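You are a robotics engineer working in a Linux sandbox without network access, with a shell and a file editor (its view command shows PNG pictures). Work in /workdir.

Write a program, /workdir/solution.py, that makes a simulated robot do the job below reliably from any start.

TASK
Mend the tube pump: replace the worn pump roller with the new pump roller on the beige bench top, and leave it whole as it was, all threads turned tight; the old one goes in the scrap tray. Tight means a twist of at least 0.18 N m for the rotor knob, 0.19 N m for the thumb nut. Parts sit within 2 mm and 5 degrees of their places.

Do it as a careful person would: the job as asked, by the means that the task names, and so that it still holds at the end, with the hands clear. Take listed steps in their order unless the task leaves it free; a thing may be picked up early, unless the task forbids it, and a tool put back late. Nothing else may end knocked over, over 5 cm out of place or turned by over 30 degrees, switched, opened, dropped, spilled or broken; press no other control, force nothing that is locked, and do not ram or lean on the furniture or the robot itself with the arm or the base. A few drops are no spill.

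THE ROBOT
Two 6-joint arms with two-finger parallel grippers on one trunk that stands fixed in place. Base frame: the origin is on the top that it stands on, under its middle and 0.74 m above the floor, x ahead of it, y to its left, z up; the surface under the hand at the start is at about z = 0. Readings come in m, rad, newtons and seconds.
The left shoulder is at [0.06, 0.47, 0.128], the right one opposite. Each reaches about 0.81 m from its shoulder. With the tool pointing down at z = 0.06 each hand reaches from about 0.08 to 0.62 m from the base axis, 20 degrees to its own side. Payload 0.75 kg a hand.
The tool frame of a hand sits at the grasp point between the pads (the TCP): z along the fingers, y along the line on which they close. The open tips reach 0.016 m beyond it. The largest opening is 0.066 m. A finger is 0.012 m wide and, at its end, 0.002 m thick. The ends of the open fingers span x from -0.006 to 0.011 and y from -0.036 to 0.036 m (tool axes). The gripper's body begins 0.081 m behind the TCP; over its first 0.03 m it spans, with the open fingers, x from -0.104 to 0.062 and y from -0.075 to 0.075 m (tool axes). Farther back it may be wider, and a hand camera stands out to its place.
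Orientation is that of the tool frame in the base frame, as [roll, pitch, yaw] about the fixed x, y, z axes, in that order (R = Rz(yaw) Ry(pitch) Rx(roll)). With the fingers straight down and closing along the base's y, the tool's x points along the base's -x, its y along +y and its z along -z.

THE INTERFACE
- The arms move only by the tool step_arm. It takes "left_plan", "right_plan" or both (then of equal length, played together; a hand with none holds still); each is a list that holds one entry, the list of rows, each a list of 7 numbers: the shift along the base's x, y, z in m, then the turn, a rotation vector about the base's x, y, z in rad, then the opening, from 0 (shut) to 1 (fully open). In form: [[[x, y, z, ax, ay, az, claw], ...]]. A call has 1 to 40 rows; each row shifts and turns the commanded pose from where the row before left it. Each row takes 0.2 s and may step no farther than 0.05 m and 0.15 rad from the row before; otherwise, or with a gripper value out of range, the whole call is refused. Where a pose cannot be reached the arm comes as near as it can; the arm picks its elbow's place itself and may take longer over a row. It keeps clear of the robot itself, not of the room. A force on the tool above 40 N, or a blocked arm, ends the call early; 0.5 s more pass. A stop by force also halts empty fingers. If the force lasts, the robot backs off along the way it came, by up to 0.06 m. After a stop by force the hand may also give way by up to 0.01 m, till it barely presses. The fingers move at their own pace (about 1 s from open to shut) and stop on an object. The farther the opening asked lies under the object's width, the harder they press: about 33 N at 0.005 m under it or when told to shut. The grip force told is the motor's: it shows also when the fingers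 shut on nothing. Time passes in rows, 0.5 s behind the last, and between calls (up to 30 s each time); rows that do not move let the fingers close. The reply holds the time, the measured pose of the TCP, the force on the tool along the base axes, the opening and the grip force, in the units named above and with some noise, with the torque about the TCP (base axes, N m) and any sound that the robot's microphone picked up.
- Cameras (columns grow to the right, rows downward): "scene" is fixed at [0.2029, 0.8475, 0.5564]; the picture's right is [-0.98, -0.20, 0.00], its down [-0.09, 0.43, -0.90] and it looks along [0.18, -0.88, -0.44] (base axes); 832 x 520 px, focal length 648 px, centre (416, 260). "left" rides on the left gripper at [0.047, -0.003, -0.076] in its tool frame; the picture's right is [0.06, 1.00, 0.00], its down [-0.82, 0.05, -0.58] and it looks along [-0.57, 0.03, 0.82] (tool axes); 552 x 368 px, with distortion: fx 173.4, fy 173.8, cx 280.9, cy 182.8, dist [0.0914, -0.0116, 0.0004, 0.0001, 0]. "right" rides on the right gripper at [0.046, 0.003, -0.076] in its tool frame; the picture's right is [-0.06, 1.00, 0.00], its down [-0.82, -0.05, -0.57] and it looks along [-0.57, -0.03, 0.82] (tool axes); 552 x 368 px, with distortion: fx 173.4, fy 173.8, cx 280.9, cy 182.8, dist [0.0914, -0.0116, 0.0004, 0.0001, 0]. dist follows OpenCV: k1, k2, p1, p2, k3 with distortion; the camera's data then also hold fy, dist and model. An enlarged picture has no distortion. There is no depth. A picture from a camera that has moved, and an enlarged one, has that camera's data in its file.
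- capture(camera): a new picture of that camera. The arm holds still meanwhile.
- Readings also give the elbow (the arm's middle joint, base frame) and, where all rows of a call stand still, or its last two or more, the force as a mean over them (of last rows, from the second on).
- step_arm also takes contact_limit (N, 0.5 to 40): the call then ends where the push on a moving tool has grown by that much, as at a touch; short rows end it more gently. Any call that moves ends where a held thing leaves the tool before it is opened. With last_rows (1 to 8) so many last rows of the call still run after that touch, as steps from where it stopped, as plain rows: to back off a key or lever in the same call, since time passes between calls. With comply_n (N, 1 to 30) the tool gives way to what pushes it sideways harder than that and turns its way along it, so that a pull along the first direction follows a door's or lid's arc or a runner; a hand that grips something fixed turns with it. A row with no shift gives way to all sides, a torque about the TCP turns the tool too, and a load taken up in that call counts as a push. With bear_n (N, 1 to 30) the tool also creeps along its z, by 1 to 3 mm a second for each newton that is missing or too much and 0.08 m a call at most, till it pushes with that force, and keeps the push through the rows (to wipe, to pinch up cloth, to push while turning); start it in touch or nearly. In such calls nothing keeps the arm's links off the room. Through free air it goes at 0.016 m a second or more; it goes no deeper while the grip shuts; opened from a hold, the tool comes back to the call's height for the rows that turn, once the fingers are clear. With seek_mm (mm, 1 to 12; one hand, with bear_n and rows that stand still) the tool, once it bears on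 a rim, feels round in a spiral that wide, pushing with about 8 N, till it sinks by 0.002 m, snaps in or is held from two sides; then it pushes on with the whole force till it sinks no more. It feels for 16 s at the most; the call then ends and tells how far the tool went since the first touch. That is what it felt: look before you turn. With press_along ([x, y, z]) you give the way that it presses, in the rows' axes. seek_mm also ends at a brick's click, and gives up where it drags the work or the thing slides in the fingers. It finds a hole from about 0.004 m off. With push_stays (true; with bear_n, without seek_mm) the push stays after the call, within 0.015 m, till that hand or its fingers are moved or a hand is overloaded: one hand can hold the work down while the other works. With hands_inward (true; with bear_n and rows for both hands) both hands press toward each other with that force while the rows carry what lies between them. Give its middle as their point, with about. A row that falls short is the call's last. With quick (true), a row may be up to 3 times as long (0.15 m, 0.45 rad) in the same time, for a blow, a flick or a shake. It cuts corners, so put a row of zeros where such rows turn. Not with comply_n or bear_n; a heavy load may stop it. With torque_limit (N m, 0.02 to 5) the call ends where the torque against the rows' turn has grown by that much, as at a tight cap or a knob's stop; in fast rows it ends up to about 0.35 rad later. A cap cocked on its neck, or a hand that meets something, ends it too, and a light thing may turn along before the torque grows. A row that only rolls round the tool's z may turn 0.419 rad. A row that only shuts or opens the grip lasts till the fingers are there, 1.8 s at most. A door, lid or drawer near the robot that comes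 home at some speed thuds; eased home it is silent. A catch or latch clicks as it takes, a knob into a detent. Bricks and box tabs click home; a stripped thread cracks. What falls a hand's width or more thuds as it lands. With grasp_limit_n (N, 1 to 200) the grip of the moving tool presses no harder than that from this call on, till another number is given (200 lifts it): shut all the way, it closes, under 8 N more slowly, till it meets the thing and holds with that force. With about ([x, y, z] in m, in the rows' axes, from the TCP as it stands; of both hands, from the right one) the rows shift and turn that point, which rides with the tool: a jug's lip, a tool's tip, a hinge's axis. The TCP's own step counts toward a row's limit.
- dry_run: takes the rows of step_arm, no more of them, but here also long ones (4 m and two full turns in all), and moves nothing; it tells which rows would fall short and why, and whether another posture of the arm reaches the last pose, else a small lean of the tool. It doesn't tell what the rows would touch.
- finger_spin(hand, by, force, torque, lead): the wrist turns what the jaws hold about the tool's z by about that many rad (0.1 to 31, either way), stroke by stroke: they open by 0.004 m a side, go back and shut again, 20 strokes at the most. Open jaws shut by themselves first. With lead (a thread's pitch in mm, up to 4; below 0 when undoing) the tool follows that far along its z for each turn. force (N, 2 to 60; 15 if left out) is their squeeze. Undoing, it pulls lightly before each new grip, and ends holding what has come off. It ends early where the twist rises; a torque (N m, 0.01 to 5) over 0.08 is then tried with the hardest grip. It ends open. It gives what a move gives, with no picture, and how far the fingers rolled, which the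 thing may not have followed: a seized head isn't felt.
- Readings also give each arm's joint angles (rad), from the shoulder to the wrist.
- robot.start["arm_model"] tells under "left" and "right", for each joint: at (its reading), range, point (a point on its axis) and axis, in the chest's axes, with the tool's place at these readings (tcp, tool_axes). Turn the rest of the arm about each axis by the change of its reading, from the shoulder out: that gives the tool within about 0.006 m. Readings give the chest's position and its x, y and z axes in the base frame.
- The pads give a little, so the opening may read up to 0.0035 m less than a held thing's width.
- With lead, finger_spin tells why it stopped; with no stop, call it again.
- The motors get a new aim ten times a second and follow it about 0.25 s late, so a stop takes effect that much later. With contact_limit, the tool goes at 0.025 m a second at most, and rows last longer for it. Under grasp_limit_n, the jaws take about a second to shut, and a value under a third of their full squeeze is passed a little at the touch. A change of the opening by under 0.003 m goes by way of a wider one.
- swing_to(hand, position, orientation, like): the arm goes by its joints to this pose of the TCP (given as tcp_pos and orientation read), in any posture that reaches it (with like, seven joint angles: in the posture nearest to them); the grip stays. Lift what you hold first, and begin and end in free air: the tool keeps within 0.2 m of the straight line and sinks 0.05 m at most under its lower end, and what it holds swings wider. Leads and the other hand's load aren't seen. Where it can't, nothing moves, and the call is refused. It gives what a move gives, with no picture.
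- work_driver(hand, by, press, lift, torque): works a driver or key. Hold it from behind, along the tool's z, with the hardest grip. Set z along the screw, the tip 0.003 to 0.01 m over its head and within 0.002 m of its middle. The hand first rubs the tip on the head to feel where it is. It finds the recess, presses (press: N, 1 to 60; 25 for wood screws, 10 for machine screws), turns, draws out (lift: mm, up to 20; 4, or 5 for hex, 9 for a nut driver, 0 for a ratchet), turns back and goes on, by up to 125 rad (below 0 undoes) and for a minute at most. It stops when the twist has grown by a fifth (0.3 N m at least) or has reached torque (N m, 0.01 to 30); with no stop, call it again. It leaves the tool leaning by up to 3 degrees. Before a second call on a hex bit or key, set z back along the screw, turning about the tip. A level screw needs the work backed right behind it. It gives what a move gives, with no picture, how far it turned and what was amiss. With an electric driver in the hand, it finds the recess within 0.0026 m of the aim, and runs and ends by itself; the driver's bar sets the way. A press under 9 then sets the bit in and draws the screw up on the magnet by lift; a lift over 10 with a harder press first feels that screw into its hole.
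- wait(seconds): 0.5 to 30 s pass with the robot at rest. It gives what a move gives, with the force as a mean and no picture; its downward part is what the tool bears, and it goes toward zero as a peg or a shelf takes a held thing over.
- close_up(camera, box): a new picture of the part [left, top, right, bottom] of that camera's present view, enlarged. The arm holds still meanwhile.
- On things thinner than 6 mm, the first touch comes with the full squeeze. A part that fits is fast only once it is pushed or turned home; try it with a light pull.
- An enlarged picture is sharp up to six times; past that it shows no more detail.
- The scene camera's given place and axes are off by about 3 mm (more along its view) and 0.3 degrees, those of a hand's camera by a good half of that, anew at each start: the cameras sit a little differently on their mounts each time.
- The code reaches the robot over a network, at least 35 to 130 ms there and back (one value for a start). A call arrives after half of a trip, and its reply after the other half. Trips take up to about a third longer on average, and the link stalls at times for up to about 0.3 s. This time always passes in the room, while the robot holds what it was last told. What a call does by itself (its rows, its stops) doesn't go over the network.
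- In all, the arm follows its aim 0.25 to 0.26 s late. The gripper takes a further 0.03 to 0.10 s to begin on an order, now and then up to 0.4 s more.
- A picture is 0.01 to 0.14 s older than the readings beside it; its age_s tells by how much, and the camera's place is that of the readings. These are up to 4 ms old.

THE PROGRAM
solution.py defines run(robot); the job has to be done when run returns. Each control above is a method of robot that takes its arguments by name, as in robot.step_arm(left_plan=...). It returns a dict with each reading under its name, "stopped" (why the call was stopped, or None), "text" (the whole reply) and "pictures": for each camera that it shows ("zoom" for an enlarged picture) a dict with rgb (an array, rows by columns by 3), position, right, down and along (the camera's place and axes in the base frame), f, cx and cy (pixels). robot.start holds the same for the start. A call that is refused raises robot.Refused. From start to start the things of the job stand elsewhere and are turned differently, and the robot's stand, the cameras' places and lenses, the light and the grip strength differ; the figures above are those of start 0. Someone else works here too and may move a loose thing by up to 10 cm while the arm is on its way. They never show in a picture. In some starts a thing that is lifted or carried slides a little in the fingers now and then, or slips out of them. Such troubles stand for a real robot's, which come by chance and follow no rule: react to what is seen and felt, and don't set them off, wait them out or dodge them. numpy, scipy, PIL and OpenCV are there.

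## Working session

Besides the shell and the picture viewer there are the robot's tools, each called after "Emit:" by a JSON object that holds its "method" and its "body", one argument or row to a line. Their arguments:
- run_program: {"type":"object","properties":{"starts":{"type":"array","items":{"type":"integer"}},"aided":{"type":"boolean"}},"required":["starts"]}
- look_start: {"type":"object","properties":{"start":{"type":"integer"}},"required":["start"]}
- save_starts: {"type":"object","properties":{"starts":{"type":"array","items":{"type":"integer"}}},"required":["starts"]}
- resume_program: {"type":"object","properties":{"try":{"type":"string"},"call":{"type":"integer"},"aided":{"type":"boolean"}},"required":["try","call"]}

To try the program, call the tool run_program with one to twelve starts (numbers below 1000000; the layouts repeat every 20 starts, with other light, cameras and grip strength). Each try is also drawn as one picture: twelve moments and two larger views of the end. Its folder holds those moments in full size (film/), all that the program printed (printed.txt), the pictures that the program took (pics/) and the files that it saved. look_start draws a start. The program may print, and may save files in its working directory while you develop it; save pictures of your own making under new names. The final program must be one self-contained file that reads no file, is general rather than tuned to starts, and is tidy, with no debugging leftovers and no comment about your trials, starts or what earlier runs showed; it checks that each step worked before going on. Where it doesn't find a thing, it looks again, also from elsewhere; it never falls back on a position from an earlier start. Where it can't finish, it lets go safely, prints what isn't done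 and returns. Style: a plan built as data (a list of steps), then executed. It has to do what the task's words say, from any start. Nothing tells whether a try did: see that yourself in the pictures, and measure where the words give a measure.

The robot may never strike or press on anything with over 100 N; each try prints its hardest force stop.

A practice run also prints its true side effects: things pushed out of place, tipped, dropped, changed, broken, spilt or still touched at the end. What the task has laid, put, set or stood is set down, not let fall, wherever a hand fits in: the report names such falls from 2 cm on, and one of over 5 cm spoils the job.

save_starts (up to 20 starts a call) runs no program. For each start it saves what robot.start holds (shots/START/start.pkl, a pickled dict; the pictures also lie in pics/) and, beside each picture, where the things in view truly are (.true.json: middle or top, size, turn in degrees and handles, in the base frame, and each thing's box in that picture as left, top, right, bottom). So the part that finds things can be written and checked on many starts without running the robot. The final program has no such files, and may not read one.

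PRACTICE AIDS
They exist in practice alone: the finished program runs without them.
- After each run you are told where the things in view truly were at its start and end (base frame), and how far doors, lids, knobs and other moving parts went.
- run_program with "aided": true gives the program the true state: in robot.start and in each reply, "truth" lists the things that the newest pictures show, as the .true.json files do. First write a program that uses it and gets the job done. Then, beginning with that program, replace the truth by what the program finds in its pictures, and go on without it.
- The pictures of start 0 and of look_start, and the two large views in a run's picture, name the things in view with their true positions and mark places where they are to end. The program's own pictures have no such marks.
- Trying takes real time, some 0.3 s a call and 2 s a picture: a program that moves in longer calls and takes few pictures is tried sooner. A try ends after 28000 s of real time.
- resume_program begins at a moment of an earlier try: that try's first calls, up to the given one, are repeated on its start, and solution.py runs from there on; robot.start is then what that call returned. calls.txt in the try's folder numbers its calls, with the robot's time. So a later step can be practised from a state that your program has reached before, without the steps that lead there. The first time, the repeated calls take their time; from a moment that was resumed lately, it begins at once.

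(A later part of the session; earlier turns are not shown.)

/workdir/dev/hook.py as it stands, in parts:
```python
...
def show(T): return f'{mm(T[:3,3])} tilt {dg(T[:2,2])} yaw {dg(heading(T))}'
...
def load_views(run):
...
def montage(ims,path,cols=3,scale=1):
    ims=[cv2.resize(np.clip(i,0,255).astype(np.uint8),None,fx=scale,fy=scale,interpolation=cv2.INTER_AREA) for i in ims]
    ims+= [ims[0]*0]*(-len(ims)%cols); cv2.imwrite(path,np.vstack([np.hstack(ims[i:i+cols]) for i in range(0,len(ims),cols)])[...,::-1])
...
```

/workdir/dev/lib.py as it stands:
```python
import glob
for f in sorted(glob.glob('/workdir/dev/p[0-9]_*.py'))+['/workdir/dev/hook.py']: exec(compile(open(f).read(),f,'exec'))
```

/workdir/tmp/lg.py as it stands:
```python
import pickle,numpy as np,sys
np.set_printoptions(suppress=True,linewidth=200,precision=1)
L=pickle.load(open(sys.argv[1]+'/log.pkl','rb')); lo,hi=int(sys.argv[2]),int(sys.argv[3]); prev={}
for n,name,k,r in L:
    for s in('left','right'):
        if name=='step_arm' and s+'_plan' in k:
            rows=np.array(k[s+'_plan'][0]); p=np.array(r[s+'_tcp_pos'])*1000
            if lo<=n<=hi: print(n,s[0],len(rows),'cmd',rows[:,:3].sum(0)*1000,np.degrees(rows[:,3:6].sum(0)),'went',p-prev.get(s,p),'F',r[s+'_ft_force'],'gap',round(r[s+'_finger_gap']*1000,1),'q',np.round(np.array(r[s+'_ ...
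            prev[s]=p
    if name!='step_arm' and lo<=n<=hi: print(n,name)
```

```bash
cd /workdir; cat runs/017_start3/trace.txt | cut -c1-170 | grep -v "turn .* True" | head -220
```

```text
===== look_round
      v0 calibrate_mount 0.98/94 moved [-1.0, -0.9, 2.4] [-0.0, -0.0, 0.0]
      v5 calibrate_mount 0.78/75 moved [-0.3, 0.7, 0.8] [-0.0, 0.0, 0.0]
      v14 sight 0.92/36 moved [1.3, -6.5, 0.1] [0.0, 0.0, 0.0]
[33-34 t54] sight(left new roller) True F[-0.0, 2.0, -2.0] gap 66.0
[31-34 t54] find(new roller) 
[0-34 t54] look_round() 
STATE look_round_ call 34
===== take_off left nut
[34-34 t54] best_grip(left nut) 0.1249 left [0.0, 0.0, 38.0] tilt [0.0, 0.0] yaw -120.0
      v15 fit_pump 0.74/202 moved [0.1, -0.8, 0.2] [0.2, -0.1, -0.0]
[67-69 t123] comes_up(left) False F[-0.0, 0.0, -3.0] gap 23.3
[73-76 t135] comes_up(left) True F[-1.0, 2.0, -1.0] gap 23.4
[39-76 t135] unscrew(left left nut) [0.3, -0.7, 37.5] tilt [-0.5, 0.2] yaw 17.5 F[-1.0, 2.0, -1.0] gap 23.4
      v16 refit_held 0.87/73 moved [-0.2, -0.1, -1.0] [0.2, -0.2, 0.0]
[34-79 t138] pick(left nut) left
[79-79 t138] parking_spot(left left nut) [320.0, 200.0, 0.0] tilt [0.0, 0.0] yaw 105.0 F[-1.0, 1.0, 0.0] gap 22.9
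      clutter 0
      v18 refit_held 0.86/73 moved [-0.1, -0.1, -0.2] [0.1, 0.0, -0.0]
[84-90 t153] lower(left left nut) -0.0013 F[-2.0, 2.0, 7.0] gap 23.0
      v19 sight 0.91/101 moved [1.3, -0.4, 0.0] [-0.1, -0.1, 0.0]
[93-94 t157] sight(left left nut) True F[0.0, -1.0, -2.0] gap 45.9
[81-94 t157] set_down(left left nut)  F[0.0, -1.0, -2.0] gap 45.9
STATE take_off_left_nut call 94
===== take_off right nut
[94-94 t157] best_grip(right nut) 0.4575 right [0.0, 0.0, 38.0] tilt [0.0, 0.0] yaw -60.0
      v20 fit_pump 0.74/203 moved [-1.2, 1.0, 1.6] [0.1, 0.3, 0.1]
[142-145 t243] comes_up(right) False F[1.0, 1.0, -0.0] gap 21.2
[150-152 t256] comes_up(right) True F[-2.0, -5.0, -1.0] gap 24.6
[101-152 t256] unscrew(right right nut) [-2.1, -0.3, 44.4] tilt [0.9, -0.3] yaw 133.2 F[-2.0, -5.0, -1.0] gap 24.6
      v21 refit_held 0.89/87 moved [-0.9, 0.2, 2.1] [1.8, 2.7, 0.0]
[94-155 t259] pick(right nut) right
[155-155 t259] parking_spot(right right nut) [280.0, -112.0, 0.0] tilt [0.0, 0.0] yaw 105.0 F[-3.0, -5.0, -1.0] gap 24.2
      clutter 0
      v23 refit_held 0.60/58 moved [-0.1, 0.1, 0.6] [-0.1, 0.1, 0.0]
[160-165 t272] lower(right right nut) 0.0014 F[-2.0, -1.0, 11.0] gap 24.2
      v24 sight 0.86/97 moved [-0.1, 1.0, 0.5] [0.1, 0.1, -0.0]
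[168-169 t276] sight(right right nut) True F[-0.0, 1.0, -2.0] gap 45.3
[157-169 t276] set_down(right right nut)  F[-0.0, 1.0, -2.0] gap 45.3
STATE take_off_right_nut call 169
===== take_off guard
[169-169 t276] best_grip(guard) 0.1200 left [0.0, 3.0, 27.0] tilt [0.0, 0.0] yaw -90.0
      v25 fit_pump 0.67/246 moved [1.6, -1.2, -1.6] [-0.1, -0.3, -0.4]
      v26 refit_held 0.54/94 moved [-0.1, 0.5, -0.1] [0.2, 0.0, 0.0]
[169-184 t296] pick(guard) left
[184-184 t296] parking_spot(left guard) [144.0, 200.0, 0.0] tilt [0.0, 0.0] yaw -165.0 F[-2.0, 3.0, -2.0] gap 41.1
      clutter 0
      v28 refit_held 0.91/159 moved [-0.1, -0.2, -0.1] [0.0, -0.1, 0.1]
[189-194 t308] lower(left guard) 0.0006 F[0.0, 3.0, 11.0] gap 41.1
      v29 sight 0.82/155 moved [-0.5, -1.2, 1.3] [0.2, -0.1, 0.1]
[197-198 t312] sight(left guard) True F[0.0, -0.0, -2.0] gap 62.1
[186-198 t312] set_down(left guard)  F[0.0, -0.0, -2.0] gap 62.1
STATE take_off_guard call 198
===== take_off knob
[198-198 t312] best_grip(knob) 0.1187 left [0.0, 0.0, 16.0] tilt [0.0, 0.0] yaw -90.0
      v30 fit_pump 0.79/286 moved [0.2, 0.2, 0.0] [-0.1, -0.0, -0.0]
[238-241 t387] comes_up(left) False F[0.0, -1.0, 2.0] gap 26.3
[245-249 t400] comes_up(left) True F[-1.0, 2.0, -0.0] gap 25.2
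[204-249 t400] unscrew(left knob) [-1.3, -0.4, 13.5] tilt [0.2, -0.0] yaw 15.0 F[-1.0, 2.0, -0.0] gap 25.2
      v31 refit_held 0.71/65 moved [-0.2, -0.3, -1.7] [-0.2, -0.1, -0.0]
[198-252 t403] pick(knob) left
[252-252 t403] parking_spot(left knob) [184.0, 80.0, 0.0] tilt [0.0, 0.0] yaw 90.0 F[-1.0, 2.0, -2.0] gap 24.9
      clutter 0
      v33 refit_held 0.73/66 moved [0.0, -0.0, 0.0] [-0.3, -0.5, -0.0]
[259-265 t419] lower(left knob) 0.0020 F[-1.0, 0.0, 11.0] gap 25.0
      v34 sight 0.47/57 moved [0.9, 9.9, -0.2] [-0.0, 0.0, 0.0]
      v34 sight 0.47/58 moved [-2.3, 0.2, -0.1] [-0.0, -0.0, -0.0]
[268-269 t423] sight(left knob) False F[-0.0, 0.0, -2.0] gap 47.9
[254-269 t423] set_down(left knob) RAISED Trouble the knob does not stand where it was set down F[-0.0, 0.0, -2.0] gap 47.9
Trouble: the knob does not stand where it was set down
[269-271 t429] free_hands() 
===== look_round
      v35 calibrate_mount 0.97/93 moved [0.1, 0.0, -0.3] [-0.0, -0.0, 0.0]
      v40 calibrate_mount 0.76/73 moved [-0.0, 0.0, 0.0] [-0.0, 0.0, 0.0]
      v49 sight 1.00/51 moved [0.8, -4.6, 0.0] [-0.0, -0.0, 0.0]
[304-305 t484] sight(left left nut) True F[-1.0, -0.0, -2.0] gap 65.9
[302-305 t484] find(left nut) 
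      v50 sight 1.00/52 moved [0.7, 1.8, -0.0] [-0.0, 0.1, -0.0]
[307-308 t489] sight(right right nut) True F[-1.0, -2.0, -3.0] gap 65.8
[305-308 t489] find(right nut) 
      v51 sight 0.81/132 moved [-7.6, 3.3, 0.7] [0.2, 0.0, 0.5]
[310-311 t495] sight(left guard) True F[0.0, 2.0, -2.0] gap 65.9
[308-311 t495] find(guard) 
      v52 sight 0.79/41 moved [-2.7, -3.4, -0.1] [-0.0, 0.0, 0.0]
[312-313 t497] sight(left knob) True F[-0.0, 2.0, -2.0] gap 65.9
[311-313 t497] find(knob) 
      v53 sight 0.92/36 moved [2.2, -3.7, 0.0] [0.0, -0.0, 0.0]
[314-315 t499] sight(left new roller) True F[0.0, 2.0, -2.0] gap 65.9
[313-315 t499] find(new roller) 
[271-315 t499] look_round() 
STATE look_round_ call 315
===== take_off knob
STATE take_off_knob call 315
===== take_off disc
[315-315 t499] best_grip(disc) 0.1196 left [0.0, 3.0, 22.5] tilt [0.0, 0.0] yaw -90.0
      v54 fit_pump 0.77/284 moved [0.8, -1.1, 0.4] [0.2, -0.1, -0.1]
      v55 refit_held 0.44/76 moved [-0.0, -0.2, 4.2] [5.0, -0.6, -0.8]
[315-329 t515] pick(disc) left
[329-329 t515] parking_spot(left disc) [304.0, 312.0, 0.0] tilt [0.0, 0.0] yaw -120.0 F[1.0, 0.0, -2.0] gap 21.3
      clutter 0
      v57 refit_held 0.95/156 moved [-0.1, -0.3, -0.6] [0.6, 0.2, -0.2]
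[334-340 t527] lower(left disc) -0.0006 F[-1.0, 0.0, 9.0] gap 21.3
      v58 sight 0.98/225 moved [-0.8, -1.5, 0.2] [0.1, 0.1, 0.2]
[343-344 t530] sight(left disc) True F[1.0, -0.0, -1.0] gap 42.1
[331-344 t530] set_down(left disc)  F[1.0, -0.0, -1.0] gap 42.1
STATE take_off_disc call 344
===== scrap worn roller
[344-344 t530] best_grip(worn roller) 1.3804 right [0.0, -0.1, 27.4] tilt [-3.7, 13.7] yaw -75.0
[344-344 t530] best_grip(worn roller) 1.3804 right [0.0, -0.1, 27.4] tilt [-3.7, 13.7] yaw -75.0
      v59 fit_pump 0.74/253 moved [-0.8, 1.4, 0.6] [-0.1, -0.1, 0.2]
      v60 refit_held 0.93/75 moved [0.0, -0.1, 0.4] [0.1, 0.2, -0.0]
[344-361 t558] pick(worn roller) right
      clutter 0
      v62 refit_held 1.00/81 moved [-0.0, -0.0, 0.1] [0.3, 0.1, 0.0]
[368-376 t573] lower(right worn roller) 0.0013 F[-0.0, -0.0, 8.0] gap 16.8
      v63 sight 1.00/107 moved [-0.1, 0.0, 0.7] [-0.1, -0.3, -0.0]
[379-380 t577] sight(right worn roller) True F[1.0, 0.0, -2.0] gap 37.4
[363-380 t577] set_down(right worn roller)  F[1.0, 0.0, -2.0] gap 37.4
STATE scrap_worn_roller call 380
===== put_on new roller
[380-380 t577] best_grip(new roller) 0.3857 left [2.1, -2.1, 27.0] tilt [0.0, 0.0] yaw 135.0
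[380-380 t577] best_grip(new roller) 0.3857 left [2.1, -2.1, 27.0] tilt [0.0, 0.0] yaw 135.0
      v64 sight 1.00/75 moved [-3.4, 1.1, 0.3] [0.1, 0.1, -0.0]
[382-383 t593] sight(left new roller) True F[1.0, 4.0, -1.0] gap 37.9
      v65 sight 1.00/96 moved [-1.2, -0.4, 1.0] [-0.0, 0.3, -0.0]
[384-385 t594] sight(left new roller) True F[-1.0, -1.0, 0.0] gap 37.9
      v66 refit_held 0.61/46 moved [-0.1, 0.3, 0.4] [0.1, 0.1, -0.3]
[380-396 t605] pick(new roller) left
      v67 fit_pump 0.80/256 moved [0.7, -1.3, -0.5] [0.1, -0.0, -0.1]
      v68 refit_held 0.60/45 moved [-0.0, 0.0, 0.1] [-0.3, 0.0, 0.0]
      v69 fit_pump 0.80/270 moved [-0.2, -0.3, -0.5] [-0.1, 0.0, -0.2]
      v70 refit_held 0.86/65 moved [-0.1, 0.1, 0.4] [0.1, 0.1, 0.0]
[408-422 t628] lower(left new roller) 0.0007 F[-1.0, -0.0, 7.0] gap 16.6
[396-422 t628] insert(left new roller)  F[-1.0, -0.0, 7.0] gap 16.6
      v71 fit_pump 0.83/299 moved [0.2, 0.2, 0.3] [0.1, 0.0, 0.1]
      v71 check_seated 0.94/62 moved [-0.2, -0.1, 0.6] [-0.0, -0.1, 0.0]
[425-426 t631] check_seated(left new roller)  F[-1.0, 0.0, -0.0] gap 29.1
STATE put_on_new_roller call 426
===== put_on disc
[426-426 t631] best_grip(disc) 0.1816 left [0.0, 3.0, 22.5] tilt [0.0, 0.0] yaw -90.0
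[426-426 t631] best_grip(disc) 0.1816 left [0.0, 3.0, 22.5] tilt [0.0, 0.0] yaw -90.0
      v72 sight 0.96/205 moved [-1.4, -0.5, 0.3] [-0.1, -0.0, 0.2]
[427-428 t638] sight(left disc) True F[2.0, -2.0, -1.0] gap 41.8
      v73 sight 0.00/0 moved [0.0, 0.0, 0.0] [-0.0, 0.0, 0.0]
[429-430 t640] sight(left disc) False F[1.0, 1.0, 2.0] gap 41.8
[426-430 t640] pick(disc) RAISED Trouble the disc is not where it was
Trouble: the disc is not where it was
[430-432 t646] free_hands() 
===== look_round
      v74 calibrate_mount 0.98/94 moved [-0.2, -0.0, 0.5] [-0.0, -0.0, 0.0]
      v79 calibrate_mount 0.78/75 moved [-0.1, 0.0, 0.0] [-0.0, 0.0, 0.0]
      v88 sight 1.00/53 moved [-0.2, -2.0, 0.0] [-0.0, -0.1, 0.0]
[465-466 t698] sight(left left nut) True F[-2.0, 1.0, -2.0] gap 65.9
[463-466 t698] find(left nut) 
      v89 sight 1.00/53 moved [2.7, 2.1, -0.0] [-0.0, 0.1, -0.0]
[468-469 t703] sight(right right nut) True F[-1.0, -1.0, -2.0] gap 65.9
[466-469 t703] find(right nut) 
      v90 sight 0.72/118 moved [-7.1, 0.6, 0.6] [0.1, 0.0, -0.4]
      v90 sight 0.31/54 moved [18.3, 21.9, -0.1] [0.0, -0.0, -0.3]
      v90 sight 0.02/4 moved [4.5, -12.5, -0.1] [-0.0, -0.0, 1.1]
      v90 sight 0.07/12 moved [1.3, -9.2, -0.0] [-0.0, -0.0, 2.4]
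      v90 sight 0.70/114 moved [-1.5, 2.7, 0.5] [0.1, -0.1, 21.8]
      v90 sight 0.73/121 moved [-0.3, 3.1, 0.6] [0.1, 0.0, -0.4]
      v90 sight 0.76/126 moved [0.8, 2.9, 0.7] [0.2, 0.2, -22.5]
      v90 sight 0.05/9 moved [0.0, -6.8, -0.0] [-0.0, 0.0, -2.5]
      v90 sight 0.30/54 moved [-8.7, -26.9, -0.0] [-0.0, 0.0, 21.3]
      v90 sight 0.30/54 moved [-18.3, -21.9, -0.1] [-0.0, 0.0, -0.3]
[471-472 t709] sight(left guard) True F[0.0, 1.0, -1.0] gap 65.9
[469-472 t709] find(guard) 
      v91 sight 0.75/38 moved [-3.9, -2.8, -0.0] [-0.0, 0.0, -0.0]
      v91 sight 0.78/40 moved [-1.7, -0.5, -0.1] [-0.0, 0.0, 0.0]
[473-474 t712] sight(left knob) True F[-1.0, 2.0, -1.0] gap 65.9
[472-474 t712] find(knob) 
      v92 sight 0.97/141 moved [-6.4, -3.7, 0.3] [0.1, 0.0, 0.3]
[475-476 t715] sight(left disc) True F[-2.0, 2.0, -2.0] gap 65.9
[474-476 t715] find(disc) 
[432-476 t715] look_round() 
STATE look_round_ call 476
===== put_on disc
[476-476 t715] best_grip(disc) 0.7344 left [2.6, -1.5, 22.5] tilt [0.0, 0.0] yaw 150.0
[476-476 t715] best_grip(disc) 0.7344 left [2.6, -1.5, 22.5] tilt [0.0, 0.0] yaw 150.0
      v93 sight 0.82/170 moved [1.0, 1.0, -0.1] [0.1, 0.1, -0.3]
[477-478 t723] sight(left disc) True F[0.0, -1.0, -0.0] gap 41.8
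      v94 sight 0.76/169 moved [1.2, 0.4, -0.5] [0.1, 0.1, -0.1]
[479-480 t725] sight(left disc) True F[0.0, 1.0, 1.0] gap 41.8
      v95 refit_held 0.74/117 moved [1.0, -0.4, -1.0] [0.1, -0.2, 1.3]
[476-486 t731] pick(disc) left
      v96 fit_pump 0.83/154 moved [-0.5, -0.8, -0.5] [0.0, -0.1, -0.0]
      v97 refit_held 0.80/129 moved [-0.1, 0.1, 0.2] [0.0, 0.4, 0.0]
      v98 fit_pump 0.80/152 moved [-0.5, -0.4, 0.2] [0.0, -0.1, 0.0]
      v99 refit_held 0.73/119 moved [0.0, -0.0, -0.2] [-0.2, -0.1, 0.0]
[498-511 t753] lower(left disc) 0.0054 F[3.0, -8.0, 6.0] gap 20.3
      v100 fit_pump 0.83/157 moved [-1.0, -0.1, 0.2] [0.0, 0.1, 0.0]
      v101 refit_held 0.47/77 moved [-0.7, -0.5, 3.9] [2.2, -1.5, -0.0]
[520-530 t768] lower(left disc) 0.0065 F[1.0, -5.0, 9.0] gap 20.3
      v102 fit_pump 0.84/145 moved [1.3, 0.2, -0.3] [0.0, -0.0, -0.0]
      v103 refit_held 0.36/60 moved [-0.0, 0.1, 3.8] [-3.5, -5.0, 0.1]
[539-545 t780] lower(left disc) 0.0145 F[-1.0, -0.0, 8.0] gap 20.3
      v104 fit_pump 0.82/150 moved [-0.1, -0.1, 0.4] [0.0, -0.1, -0.0]
      v105 refit_held 0.36/59 moved [-2.7, -0.0, 3.4] [5.8, 5.0, 0.3]
[549-558 t790] lower(left disc) 0.0066 F[2.0, -6.0, 7.0] gap 20.3
      v106 fit_pump 0.82/146 moved [-1.0, 0.8, 0.5] [0.0, -0.0, 0.2]
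      v107 refit_held 0.40/67 moved [-0.4, -0.1, 4.0] [-3.3, -3.5, -0.1]
[565-576 t805] lower(left disc) 0.0062 F[-6.0, 1.0, 7.0] gap 20.3
      v108 fit_pump 0.35/65 moved [-5.1, 5.8, -1.6] [0.1, -0.0, 0.8]
[486-578 t806] insert(left disc) RAISED Trouble the pump is not where it was F[-3.0, 3.0, -0.0] gap 20.3
Trouble: the pump is not where it was
[578-580 t808] comes_up(left) True F[-2.0, 3.0, -1.0] gap 20.3
[580-580 t808] parking_spot(left disc) [304.0, 312.0, 0.0] tilt [0.0, 0.0] yaw 15.0 F[-2.0, 3.0, -1.0] gap 20.3
      clutter 0
      v110 refit_held 0.89/139 moved [1.2, 0.1, -3.5] [-2.3, -0.2, 3.1]
[585-591 t820] lower(left disc) -0.0009 F[-2.0, -1.0, 7.0] gap 20.3
      v111 sight 0.95/215 moved [0.0, 1.3, -0.1] [0.1, -0.1, 0.9]
[594-595 t824] sight(left disc) True F[0.0, -0.0, -2.0] gap 42.4
[582-595 t824] set_down(left disc)  F[0.0, -0.0, -2.0] gap 42.4
[578-597 t829] free_hands() 
===== look_round
      v112 calibrate_mount 0.98/94 moved [-0.0, -0.0, 0.0] [-0.0, -0.0, 0.0]
      v117 calibrate_mount 0.78/75 moved [0.0, 0.0, -0.1] [-0.0, 0.0, 0.0]
      v126 sight 1.00/53 moved [1.8, -2.7, -0.0] [-0.0, -0.1, 0.0]
```

```bash
cd /workdir; cat runs/017_start3/trace.txt | cut -c1-170 | grep -v "turn .* True" | tail -n +221 | grep -v "sight 0\.[0-4]"; ls runs/017_start3; cat > tmp/v1.py <<'E'
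exec(open('/workdir/dev/lib.py').read())
V=load_views('runs/017_start3')
montage([V[i].rgb for i in (34,52,72,73,92,95,99,101,103,107,108,110)],'tmp/m.png',3,0.9)
for i in (72,73,92): print(i,[(t['name'],t.get('middle') or t.get('top'),t.get('turn')) for t in V[i].truth if 'disc' in t['name']])
E
python3 tmp/v1.py
```

```text
[630-631 t879] sight(left left nut) True F[-1.0, 2.0, -2.0] gap 66.0
[628-631 t879] find(left nut) 
      v127 sight 1.00/52 moved [-0.1, 1.4, -0.0] [-0.0, 0.1, -0.0]
[633-634 t885] sight(right right nut) True F[-0.0, -3.0, -2.0] gap 65.9
[631-634 t885] find(right nut) 
      v128 sight 0.77/124 moved [-6.2, 4.3, 0.6] [0.2, 0.0, -0.6]
[636-637 t891] sight(left guard) True F[-0.0, -0.0, -2.0] gap 66.0
[634-637 t891] find(guard) 
      v129 sight 0.79/41 moved [-2.4, -2.4, -0.1] [-0.0, 0.0, 0.0]
[638-639 t893] sight(left knob) True F[-0.0, 2.0, -2.0] gap 66.0
[637-639 t893] find(knob) 
      v130 sight 0.95/144 moved [4.2, 6.3, 0.3] [-0.0, -0.1, 0.4]
[640-641 t896] sight(left disc) True F[2.0, -1.0, 1.0] gap 66.0
[639-641 t896] find(disc) 
[597-641 t896] look_round() 
STATE look_round_ call 641
===== put_on disc
[641-641 t896] best_grip(disc) 0.2275 left [0.8, 2.9, 22.5] tilt [0.0, 0.0] yaw -105.0
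[641-641 t896] best_grip(disc) 0.2275 left [0.8, 2.9, 22.5] tilt [0.0, 0.0] yaw -105.0
      v131 sight 0.69/147 moved [-0.4, -2.0, 0.5] [-0.0, -0.0, -0.3]
[642-643 t904] sight(left disc) True F[0.0, 0.0, 2.0] gap 41.6
      v132 sight 0.71/165 moved [-0.8, -1.1, -0.7] [0.0, -0.1, -0.2]
      v132 sight 0.51/117 moved [-2.3, 9.8, -0.7] [0.0, -0.0, 2.0]
      v132 sight 0.53/122 moved [0.3, 10.1, -0.7] [0.0, 0.0, -7.2]
      v132 sight 0.51/116 moved [2.9, 9.7, -0.7] [0.0, -0.0, -0.4]
      v132 sight 0.50/115 moved [5.3, 8.6, -0.6] [0.0, 0.0, 4.3]
[644-645 t906] sight(left disc) True F[1.0, -0.0, 1.0] gap 41.6
      v133 refit_held 0.82/137 moved [-0.3, -0.8, -0.0] [-1.8, 0.3, -0.6]
[641-656 t917] pick(disc) left
      v134 fit_pump 0.71/219 moved [-0.2, -0.8, 0.0] [0.1, -0.1, -0.1]
      v135 refit_held 0.64/110 moved [-0.1, -0.2, -0.6] [2.5, 0.4, -0.0]
      v136 fit_pump 0.72/219 moved [0.2, -0.0, -0.2] [0.1, -0.0, -0.0]
      v137 refit_held 0.71/121 moved [0.0, -0.0, 0.1] [-0.2, -0.2, 0.0]
[668-681 t940] lower(left disc) -0.0001 F[0.0, -1.0, 10.0] gap 20.3
[656-681 t940] insert(left disc)  F[0.0, -1.0, 10.0] gap 20.3
      v138 fit_pump 0.80/259 moved [-0.4, 0.0, 0.3] [0.1, -0.0, -0.0]
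      v138 check_seated 0.48/83 moved [-0.3, 0.0, -0.2] [-0.1, -0.0, -0.0]
[684-685 t943] check_seated(left disc)  F[-2.0, 1.0, -1.0] gap 33.2
STATE put_on_disc call 685
===== put_on knob
[685-685 t943] best_grip(knob) 0.2021 left [0.0, 0.0, 16.0] tilt [0.0, 0.0] yaw 15.0
[685-685 t943] best_grip(knob) 0.2021 left [0.0, 0.0, 16.0] tilt [0.0, 0.0] yaw 15.0
      v139 sight 0.60/59 moved [0.9, 2.2, -0.0] [-0.0, -0.0, -0.0]
      v139 sight 0.60/59 moved [-1.0, -0.2, -0.0] [-0.0, -0.0, -0.0]
[686-687 t948] sight(left knob) True F[1.0, -4.0, 1.0] gap 48.4
      v140 sight 0.53/61 moved [-1.5, 1.5, -0.4] [-0.1, -0.0, -0.0]
      v140 sight 0.53/61 moved [-2.2, -0.5, -0.4] [-0.1, -0.0, -0.0]
[688-689 t950] sight(left knob) False F[-0.0, -0.0, 1.0] gap 48.4
[685-689 t950] pick(knob) RAISED Trouble the knob is not where it was
Trouble: the knob is not where it was
[689-691 t955] free_hands() 
===== look_round
      v141 calibrate_mount 0.99/95 moved [0.0, 0.0, 0.0] [-0.0, -0.0, 0.0]
      v146 calibrate_mount 0.75/72 moved [0.1, -0.0, -0.1] [-0.0, 0.0, 0.0]
      v155 sight 1.00/52 moved [1.1, -2.9, -0.0] [-0.0, -0.1, 0.0]
[724-725 t1009] sight(left left nut) True F[-0.0, 1.0, -1.0] gap 65.9
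[722-725 t1009] find(left nut) 
      v156 sight 1.00/53 moved [-0.5, 0.6, -0.0] [-0.0, 0.0, -0.0]
[727-728 t1014] sight(right right nut) True F[-2.0, -2.0, -2.0] gap 65.9
[725-728 t1014] find(right nut) 
      v157 sight 0.80/130 moved [-6.3, 3.5, 0.6] [0.2, 0.0, 0.4]
[730-731 t1020] sight(left guard) True F[0.0, 1.0, -1.0] gap 65.9
[728-731 t1020] find(guard) 
      v158 sight 0.77/40 moved [-1.7, -2.7, -0.1] [-0.0, 0.0, 0.0]
[732-733 t1022] sight(left knob) True F[-1.0, 2.0, -1.0] gap 65.9
[731-733 t1022] find(knob) 
[691-733 t1022] look_round() 
STATE look_round_ call 733
===== put_on knob
[733-733 t1022] best_grip(knob) 0.2022 left [0.0, 0.0, 16.0] tilt [0.0, 0.0] yaw 15.0
[733-733 t1022] best_grip(knob) 0.2022 left [0.0, 0.0, 16.0] tilt [0.0, 0.0] yaw 15.0
      v159 sight 0.60/60 moved [0.0, 2.4, -0.0] [0.0, -0.0, 0.0]
      v159 sight 0.61/61 moved [-1.0, -0.5, -0.0] [0.0, -0.0, -0.0]
[734-735 t1026] sight(left knob) True F[0.0, -0.0, 2.0] gap 47.9
      v160 sight 0.50/59 moved [-0.8, 1.6, -0.6] [-0.1, -0.0, -0.0]
      v160 sight 0.50/59 moved [-2.2, -0.5, -0.6] [-0.1, -0.0, -0.0]
[736-737 t1028] sight(left knob) False F[1.0, -0.0, 0.0] gap 47.9
[733-737 t1028] pick(knob) RAISED Trouble the knob is not where it was
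Trouble: the knob is not where it was
[737-739 t1034] free_hands() 
===== look_round
      v161 calibrate_mount 0.98/94 moved [-0.0, 0.0, -0.0] [-0.0, -0.0, 0.0]
      v166 calibrate_mount 0.77/74 moved [0.1, -0.0, 0.1] [-0.0, 0.0, 0.0]
      v175 sight 1.00/52 moved [0.2, -1.7, 0.0] [-0.0, -0.1, 0.0]
[772-773 t1083] sight(left left nut) True F[-0.0, 0.0, -2.0] gap 65.9
[770-773 t1083] find(left nut) 
      v176 sight 1.00/52 moved [2.6, -0.3, 0.0] [-0.0, 0.0, -0.0]
[775-776 t1088] sight(right right nut) True F[-1.0, -2.0, -2.0] gap 65.9
[773-776 t1088] find(right nut) 
      v177 sight 0.76/126 moved [-8.6, -0.2, 0.7] [0.2, 0.0, 0.1]
[778-779 t1094] sight(left guard) True F[-1.0, 1.0, -1.0] gap 65.9
[776-779 t1094] find(guard) 
      v178 sight 0.85/44 moved [-4.3, -4.4, -0.1] [-0.0, 0.0, 0.0]
[780-781 t1096] sight(left knob) True F[-2.0, 2.0, -0.0] gap 65.9
[779-781 t1096] find(knob) 
[739-781 t1096] look_round() 
STATE look_round_ call 781
===== put_on knob
[781-781 t1096] best_grip(knob) 0.2025 left [0.0, 0.0, 16.0] tilt [0.0, 0.0] yaw 15.0
[781-781 t1096] best_grip(knob) 0.2025 left [0.0, 0.0, 16.0] tilt [0.0, 0.0] yaw 15.0
      v179 sight 0.56/56 moved [1.5, 3.1, -0.1] [-0.0, 0.0, -0.0]
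      v179 sight 0.56/56 moved [-1.0, -0.4, -0.1] [-0.0, -0.0, -0.0]
[782-783 t1100] sight(left knob) True F[0.0, 0.0, 2.0] gap 48.3
      v180 sight 0.53/63 moved [-1.2, 1.6, -0.4] [-0.1, -0.0, -0.0]
      v180 sight 0.53/63 moved [-2.1, -0.4, -0.4] [-0.1, -0.0, -0.0]
[784-785 t1102] sight(left knob) False F[-0.0, -1.0, 0.0] gap 48.3
[781-785 t1102] pick(knob) RAISED Trouble the knob is not where it was
Trouble: the knob is not where it was
[785-787 t1107] free_hands() 
===== look_round
      v181 calibrate_mount 0.98/94 moved [0.0, -0.0, 0.0] [-0.0, -0.0, 0.0]
      v186 calibrate_mount 0.78/75 moved [0.1, -0.0, -0.3] [-0.0, 0.0, 0.0]
      v195 sight 0.85/46 moved [-0.9, -1.0, -0.0] [-0.0, -0.0, -0.0]
[820-821 t1161] sight(left left nut) True F[-1.0, 1.0, -2.0] gap 65.7
[818-821 t1161] find(left nut) 
      v196 sight 1.00/52 moved [1.9, -1.1, 0.0] [0.0, 0.0, 0.0]
[823-824 t1167] sight(right right nut) True F[-1.0, -1.0, -1.0] gap 65.9
[821-824 t1167] find(right nut) 
[826-827 t1173] sight(left guard) False F[-0.0, 2.0, -1.0] gap 65.7
      v198 sight 0.79/141 moved [3.5, 3.2, 0.6] [0.1, -0.0, 5.4]
      v198 sight 0.78/140 moved [4.4, 1.7, 0.7] [0.2, 0.1, -17.0]
[828-829 t1175] sight(left guard) True F[1.0, -2.0, 1.0] gap 65.7
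[824-829 t1175] find(guard) 
[830-831 t1178] sight(left knob) False F[-1.0, 2.0, -2.0] gap 65.7
[832-833 t1180] sight(left knob) False F[-0.0, 1.0, -2.0] gap 65.7
[834-835 t1181] sight(left knob) False F[-1.0, -2.0, 0.0] gap 65.7
[829-835 t1181] find(knob) 
[787-835 t1181] look_round() 
STATE look_round_ call 835
===== put_on knob
[835-835 t1181] pick(knob) RAISED Trouble the knob was not found within reach
Trouble: the knob was not found within reach
[835-837 t1183] free_hands() 
Not done: put on knob; tighten knob; put on guard; put on left nut; tighten left nut; put on right nut; tighten right nut; stand clear
calls.txt
film
film.png
log.pkl
pics
printed.txt
solution.py
state_look_round_.pkl
state_put_on_disc.pkl
state_put_on_new_roller.pkl
state_scrap_worn_roller.pkl
state_take_off_disc.pkl
state_take_off_guard.pkl
state_take_off_knob.pkl
state_take_off_left_nut.pkl
state_take_off_right_nut.pkl
trace.txt
views.pkl
72 [('rotor disc', None, None)]
73 [('rotor disc', None, None)]
92 [('rotor disc', None, None)]
```

View /workdir/tmp/m.png

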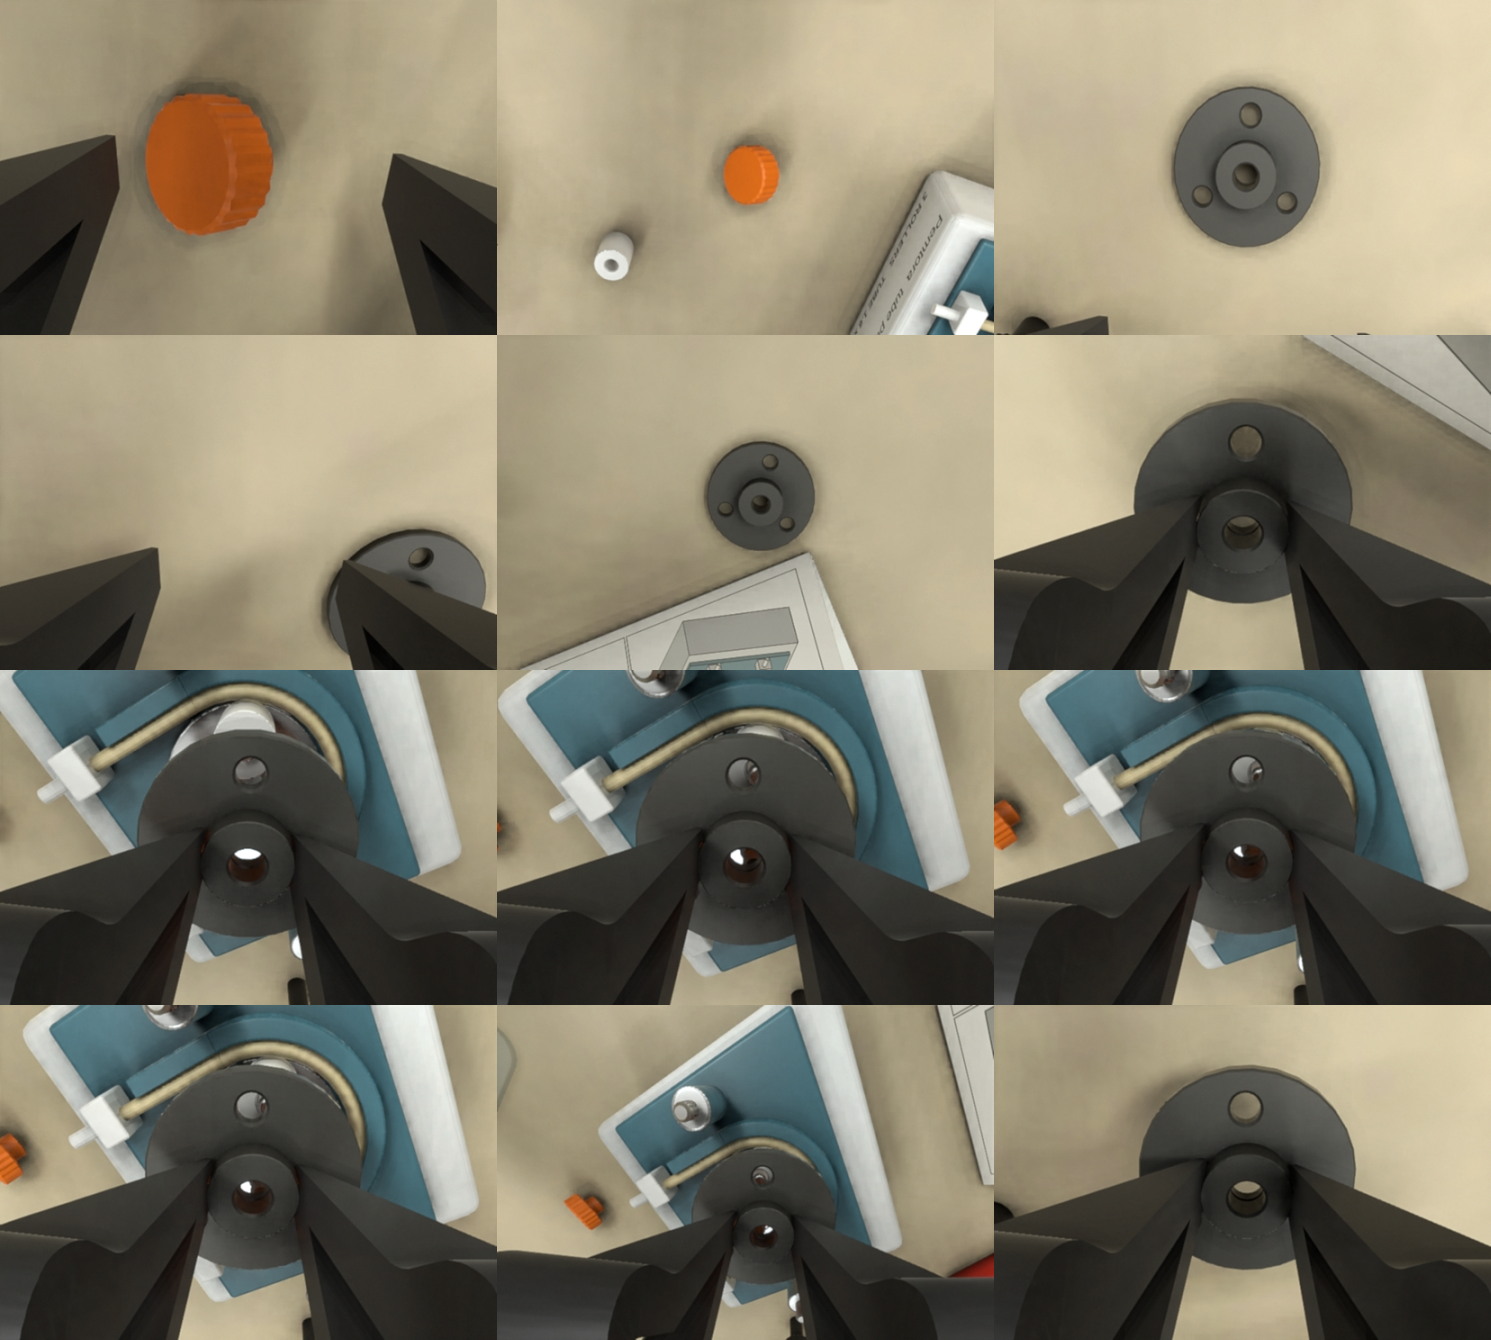

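```bash
cd /workdir; python3 tmp/lg.py runs/017_start3 254 269; python3 tmp/lg.py runs/017_start3 492 513; cat > tmp/v2.py <<'E'
exec(open('/workdir/dev/lib.py').read())
V=load_views('runs/017_start3')
for i in (33,34,52,72,73,92,95,96,99,100,101,107,137):
    print(i,[t for t in V[i].truth if t['name'] in('rotor disc','rotor knob')][:2], [ (w,show(b)) for w,a,b in getattr(V[i],'fits',[])])
print([t['name'] for t in V[99].truth])
E
python3 tmp/v2.py | cut -c1-700
```

```text
254 close_up
255 l 4 cmd [ -4.9   1.1 -98.8] [-3.6 -0.9 -1.8] went [ -5.5   2.2 -91.5] F [-0.4, 0.1, 1.6] gap 25.0 q [1.29, 0.27, 1.78, -0.06, 1.08, -0.05] 
256 close_up
257 l 4 cmd [  0.5  -1.1 -37.8] [ 0.6  0.8 -0.1] went [ -2.3  -1.4 -35.4] F [0.0, -0.5, 1.1] gap 25.0 q [1.29, 0.33, 1.82, -0.05, 0.98, -0.05] 
258 l 1 cmd [ 2.7  0.2 -1.9] [ 0.5  0.1 -0. ] went [ 1.2  1.9 -4.3] F [-0.7, 0.4, 0.4] gap 25.0 q [1.29, 0.34, 1.82, -0.05, 0.99, -0.06] 
259 l 1 cmd [ 1.6 -1.7  2.4] [-0.2 -0.2  0.1] went [1.8 0.  1.1] F [-1.5, 1.9, -0.2] gap 25.0 q [1.28, 0.34, 1.81, -0.05, 1.0, -0.06] 
260 l 1 cmd [-0.  -1.7 -2. ] [-0.5  0.   0.2] went [ 1.  -1.8 -0.9] F [-2.0, 0.9, 0.0] gap 25.0 q [1.28, 0.35, 1.81, -0.05, 0.99, -0.06] 
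261 l 1 cmd [-1.2 -0.  -2. ] [-0.   0.3 -0.3] went [-1.  -1.1 -1. ] F [-0.5, 0.9, 1.1] gap 25.0 q [1.28, 0.35, 1.81, -0.05, 0.98, -0.06] 
262 l 1 cmd [-0.2  1.1 -2. ] [ 0.3  0.1 -0.2] went [ 0.1 -0.5 -1.4] F [0.2, -0.2, 0.9] gap 25.0 q [1.28, 0.35, 1.81, -0.05, 0.98, -0.07] 
263 l 1 cmd [-0.4  1.6 -2. ] [0.5 0.1 0.2] went [-0.1  0.7 -1.5] F [0.2, 0.7, 0.6] gap 25.0 q [1.28, 0.36, 1.81, -0.05, 0.98, -0.07] 
264 l 1 cmd [-0.2  0.9 -2. ] [0.3 0.1 0.1] went [-0.3  1.3 -1.1] F [-0.6, 0.2, -0.2] gap 25.0 q [1.28, 0.36, 1.82, -0.05, 0.98, -0.07] 
265 l 1 cmd [ 0.1 -0.4 -2. ] [-0.1 -0.   0.1] went [-0.1  0.  -0.8] F [-1.4, 0.5, 10.8] gap 25.0 q [1.28, 0.36, 1.82, -0.05, 0.98, -0.06] 
266 l 1 cmd [0. 0. 1.] [0. 0. 0.] went [0. 0. 0.] F [-0.7, -0.2, 9.2] gap 25.0 q [1.28, 0.36, 1.82, -0.05, 0.98, -0.06] 
267 l 1 cmd [0. 0. 0.] [0. 0. 0.] went [-10.7  -2.7   0.4] F [-5.4, 1.1, 10.1] gap 46.7 q [1.31, 0.36, 1.82, -0.04, 0.98, -0.05] 
268 l 5 cmd [ 0.7  0.6 46. ] [ 0.2 -0.3  0.4] went [11.1  8.6 32. ] F [-0.3, 0.3, -2.1] gap 47.9 q [1.28, 0.3, 1.78, -0.05, 1.1, -0.06] 
269 close_up
492 close_up
493 l 1 cmd [-1.8  3.2  1.8] [-1.2 -0.4 -0. ] went [-1.9  4.4  1.9] F [2.3, -3.8, 0.3] gap 20.4 q [1.04, 0.51, 1.1, -0.05, 1.53, -1.11] 
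494 l 1 cmd [ 0.3 -1.  -0.3] [-0.3 -0.1 -0.1] went [ 0.3 -0.2 -0.1] F [1.4, -3.0, -0.7] gap 20.4 q [1.03, 0.51, 1.11, -0.05, 1.53, -1.11] 
495 l 1 cmd [ 0.  -0.7 -0.2] [-0.2 -0.  -0.1] went [ 0.2 -0.3  0.4] F [1.5, -1.8, -0.4] gap 20.4 q [1.03, 0.51, 1.11, -0.05, 1.53, -1.11] 
496 l 1 cmd [-0.2 -0.4 -0.6] [-0.1  0.1 -0.1] went [0.  0.  0.1] F [0.7, -1.5, 0.4] gap 20.4 q [1.03, 0.51, 1.11, -0.05, 1.53, -1.11] 
497 l 1 cmd [-0.3 -0.4 -0.7] [-0.1  0.1 -0.1] went [-0.5 -1.4 -0.7] F [2.0, -3.8, -0.9] gap 20.4 q [1.03, 0.51, 1.11, -0.05, 1.52, -1.11] 
498 l 1 cmd [ 0.2  1.1 -0.1] [ 0.3 -0.1 -0.1] went [-0.1  0.1 -0.8] F [2.3, -3.7, -0.2] gap 20.4 q [1.03, 0.51, 1.11, -0.05, 1.52, -1.11] 
499 l 1 cmd [ 0.3  0.9 -2. ] [ 0.3 -0.1 -0.1] went [ 0.   1.5 -2.5] F [2.9, -3.7, -1.0] gap 20.4 q [1.03, 0.5, 1.12, -0.05, 1.51, -1.11] 
500 l 1 cmd [ 0.4 -0.5 -2. ] [-0.1 -0.1 -0.1] went [0.6 0.7 0.1] F [1.5, -2.6, -0.6] gap 20.4 q [1.03, 0.5, 1.12, -0.06, 1.51, -1.11] 
501 l 1 cmd [-0.3 -1.2 -2. ] [-0.3  0.1  0.2] went [-0.1 -2.1 -3. ] F [1.4, -3.9, 0.3] gap 20.4 q [1.03, 0.5, 1.13, -0.05, 1.49, -1.11] 
502 l 1 cmd [-0.2  0.9 -2. ] [0.3 0.1 0.1] went [-0.2  0.6 -1. ] F [1.9, -3.0, 0.2] gap 20.4 q [1.03, 0.5, 1.14, -0.05, 1.49, -1.11] 
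503 l 1 cmd [-0.   0.3 -2. ] [ 0.1  0.  -0.2] went [-0.3  0.1 -0.3] F [2.1, -4.4, 0.8] gap 20.4 q [1.04, 0.5, 1.14, -0.05, 1.49, -1.11] 
504 l 1 cmd [ 0.3  0.2 -2. ] [ 0.1 -0.1  0.1] went [-0.3  0.  -1.6] F [2.2, -4.2, 0.8] gap 20.4 q [1.04, 0.5, 1.15, -0.05, 1.48, -1.11] 
505 l 1 cmd [ 0.5  0.2 -4. ] [ 0.1 -0.1  0.1] went [ 0.  -0.1 -2.1] F [1.0, -3.8, 1.3] gap 20.4 q [1.04, 0.5, 1.16, -0.05, 1.48, -1.11] 
506 l 1 cmd [ 0.5  0.3 -4. ] [ 0.1 -0.1 -0.2] went [ 0.1 -0.7 -2.8] F [1.4, -4.5, 2.8] gap 20.4 q [1.04, 0.5, 1.17, -0.05, 1.46, -1.11] 
507 l 1 cmd [ 0.3  0.9 -4. ] [ 0.3 -0.1  0. ] went [-0.1  0.2 -0.7] F [1.7, -5.2, 4.9] gap 20.3 q [1.04, 0.5, 1.18, -0.06, 1.45, -1.11] 
508 l 1 cmd [ 0.6  0.4 -4. ] [1.3 0.8 0.2] went [-0.2  0.  -0.8] F [1.1, -5.2, 0.5] gap 20.3 q [1.04, 0.5, 1.18, -0.06, 1.45, -1.11] 
509 l 1 cmd [ 0.8  0.4 -4. ] [1.2 0.7 0.2] went [ 0.2 -0.4 -2.4] F [1.3, -3.8, 3.1] gap 20.3 q [1.04, 0.52, 1.15, -0.06, 1.48, -1.11] 
510 l 1 cmd [ 0.5  0.7 -4. ] [ 0.2 -0.1  0.2] went [-0.1 -0.5 -1.5] F [3.0, -7.1, 2.9] gap 20.3 q [1.04, 0.52, 1.15, -0.06, 1.48, -1.1] 
511 l 1 cmd [ 0.6  1.1 -2. ] [ 0.3 -0.2 -0.1] went [ 0.   0.  -0.1] F [2.6, -7.7, 6.3] gap 20.3 q [1.04, 0.52, 1.15, -0.07, 1.48, -1.1] 
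512 l 2 cmd [ 0.6  1.5 26.6] [-0.2  0.3  0.3] went [ 0.6  3.4 14.3] F [0.5, -3.7, 1.2] gap 20.3 q [1.04, 0.53, 1.09, -0.07, 1.55, -1.11] 
513 close_up
33 [{'name': 'rotor disc', 'centre': [0.32, 0.05, 0.105], 'size': [0.054, 0.054, 0.013], 'yaw': -90.0, 'tilt': 0, 'foot_top_z': [0.099, 0.112]}, {'name': 'rotor knob', 'centre': [0.179, 0.089, 0.056], 'size': [0.028, 0.028, 0.02], 'yaw': -154.0, 'tilt': 1, 'foot_top_z': [0.045, 0.066]}] [('refit_held', '[182.4, 82.2, 45.9] tilt [-0.7, 0.6] yaw 89.9')]
34 [{'name': 'rotor disc', 'centre': [0.32, 0.05, 0.105], 'size': [0.054, 0.054, 0.013], 'yaw': -90.0, 'tilt': 0, 'foot_top_z': [0.099, 0.112]}, {'name': 'rotor knob', 'centre': [0.173, 0.088, 0.011], 'size': [0.028, 0.028, 0.02], 'yaw': -149.0, 'tilt': 45, 'foot_top_z': [-0.009, 0.031]}] [('sight', '[173.8, 81.3, -0.2] tilt [-0.0, 0.0] yaw 90.1'), ('sight', '[173.8, 81.3, -0.1] tilt [-0.0, -0.0] yaw 90.1')]
52 [{'name': 'rotor disc', 'centre': [0.32, 0.05, 0.105], 'size': [0.054, 0.054, 0.013], 'yaw': -90.0, 'tilt': 0, 'foot_top_z': [0.099, 0.112]}, {'name': 'rotor knob', 'centre': [0.173, 0.088, 0.011], 'size': [0.028, 0.028, 0.02], 'yaw': -149.0, 'tilt': 45, 'foot_top_z': [-0.009, 0.031]}] [('sight', '[178.5, 81.3, -0.1] tilt [-0.0, 0.0] yaw 90.1')]
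72 [{'name': 'rotor disc', 'centre': [0.299, 0.316, 0.007], 'size': [0.054, 0.054, 0.013], 'yaw': -120.0, 'tilt': 0, 'foot_top_z': [0.0, 0.013]}, {'name': 'rotor knob', 'centre': [0.173, 0.088, 0.011], 'size': [0.028, 0.028, 0.02], 'yaw': -149.0, 'tilt': 45, 'foot_top_z': [-0.009, 0.031]}] [('sight', '[303.3, 314.9, 0.5] tilt [-0.1, -0.1] yaw -119.6')]
73 [{'name': 'rotor disc', 'centre': [0.357, 0.357, 0.007], 'size': [0.054, 0.054, 0.013], 'yaw': -120.0, 'tilt': 0, 'foot_top_z': [0.0, 0.013]}, {'name': 'rotor knob', 'centre': [0.173, 0.088, 0.011], 'size': [0.028, 0.028, 0.02], 'yaw': -149.0, 'tilt': 45, 'foot_top_z': [-0.009, 0.031]}] [('sight', '[303.3, 314.9, 0.5] tilt [-0.1, -0.1] yaw -119.6')]
92 [{'name': 'rotor disc', 'centre': [0.372, 0.366, 0.007], 'size': [0.054, 0.054, 0.013], 'yaw': -120.0, 'tilt': 0, 'foot_top_z': [0.0, 0.013]}, {'name': 'rotor knob', 'centre': [0.173, 0.088, 0.011], 'size': [0.028, 0.028, 0.02], 'yaw': -149.0, 'tilt': 45, 'foot_top_z': [-0.009, 0.031]}] [('sight', '[375.1, 369.2, 0.3] tilt [-0.1, -0.0] yaw -119.3')]
95 [{'name': 'rotor disc', 'centre': [0.367, 0.37, 0.033], 'size': [0.054, 0.054, 0.013], 'yaw': -118.0, 'tilt': 1, 'foot_top_z': [0.026, 0.04]}, {'name': 'rotor knob', 'centre': [0.173, 0.088, 0.011], 'size': [0.028, 0.028, 0.02], 'yaw': -149.0, 'tilt': 45, 'foot_top_z': [-0.009, 0.031]}] [('refit_held', '[369.7, 369.8, 25.8] tilt [1.1, -0.3] yaw -118.2')]
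96 [{'name': 'rotor disc', 'centre': [0.327, 0.049, 0.14], 'size': [0.054, 0.054, 0.013], 'yaw': -90.0, 'tilt': 2, 'foot_top_z': [0.132, 0.148]}, {'name': 'rotor knob', 'centre': [0.173, 0.088, 0.011], 'size': [0.028, 0.028, 0.02], 'yaw': -149.0, 'tilt': 45, 'foot_top_z': [-0.009, 0.031]}] [('fit_pump', '[325.7, 47.1, -0.5] tilt [-0.0, 0.1] yaw -89.8')]
99 [{'name': 'rotor disc', 'centre': [0.322, 0.049, 0.128], 'size': [0.054, 0.054, 0.013], 'yaw': -90.0, 'tilt': 2, 'foot_top_z': [0.121, 0.136]}, {'name': 'rotor knob', 'centre': [0.173, 0.088, 0.011], 'size': [0.028, 0.028, 0.02], 'yaw': -149.0, 'tilt': 45, 'foot_top_z': [-0.009, 0.031]}] [('refit_held', '[326.9, 47.0, 121.8] tilt [0.4, -0.9] yaw -89.8')]
100 [{'name': 'rotor disc', 'centre': [0.32, 0.055, 0.125], 'size': [0.054, 0.054, 0.013], 'yaw': -87.0, 'tilt': 4, 'foot_top_z': [0.116, 0.135]}, {'name': 'rotor knob', 'centre': [0.173, 0.088, 0.011], 'size': [0.028, 0.028, 0.02], 'yaw': -149.0, 'tilt': 45, 'foot_top_z': [-0.009, 0.031]}] [('fit_pump', '[325.3, 48.7, -0.1] tilt [-0.1, 0.1] yaw -89.8')]
101 [{'name': 'rotor disc', 'centre': [0.322, 0.056, 0.125], 'size': [0.054, 0.054, 0.013], 'yaw': -86.0, 'tilt': 4, 'foot_top_z': [0.116, 0.134]}, {'name': 'rotor knob', 'centre': [0.173, 0.088, 0.011], 'size': [0.028, 0.028, 0.02], 'yaw': -149.0, 'tilt': 45, 'foot_top_z': [-0.009, 0.031]}] [('refit_held', '[326.4, 55.6, 122.4] tilt [-1.6, -0.1] yaw -89.5')]
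107 [{'name': 'rotor disc', 'centre': [0.321, 0.055, 0.127], 'size': [0.054, 0.054, 0.013], 'yaw': -86.0, 'tilt': 4, 'foot_top_z': [0.118, 0.136]}, {'name': 'rotor knob', 'centre': [0.173, 0.088, 0.011], 'size': [0.028, 0.028, 0.02], 'yaw': -149.0, 'tilt': 45, 'foot_top_z': [-0.009, 0.031]}] [('refit_held', '[325.4, 54.6, 127.4] tilt [3.5, 2.4] yaw -89.2')]
137 [{'name': 'rotor disc', 'centre': [0.322, 0.048, 0.139], 'size': [0.054, 0.054, 0.013], 'yaw': -90.0, 'tilt': 1, 'foot_top_z': [0.132, 0.146]}, {'name': 'rotor knob', 'centre': [0.173, 0.088, 0.011], 'size': [0.028, 0.028, 0.02], 'yaw': -149.0, 'tilt': 45, 'foot_top_z': [-0.009, 0.031]}] [('refit_held', '[327.4, 45.5, 132.5] tilt [-0.1, 0.5] yaw -90.1')]
['pump roller', 'pump roller', 'pump roller', 'rotor disc', 'pump guard', 'rotor knob', 'thumb nut', 'thumb nut', 'worn pump roller', 'pump scrap', 'pump drive', 'leaflet', 'scrap tray', 'pinion', 'clamp finger']
```

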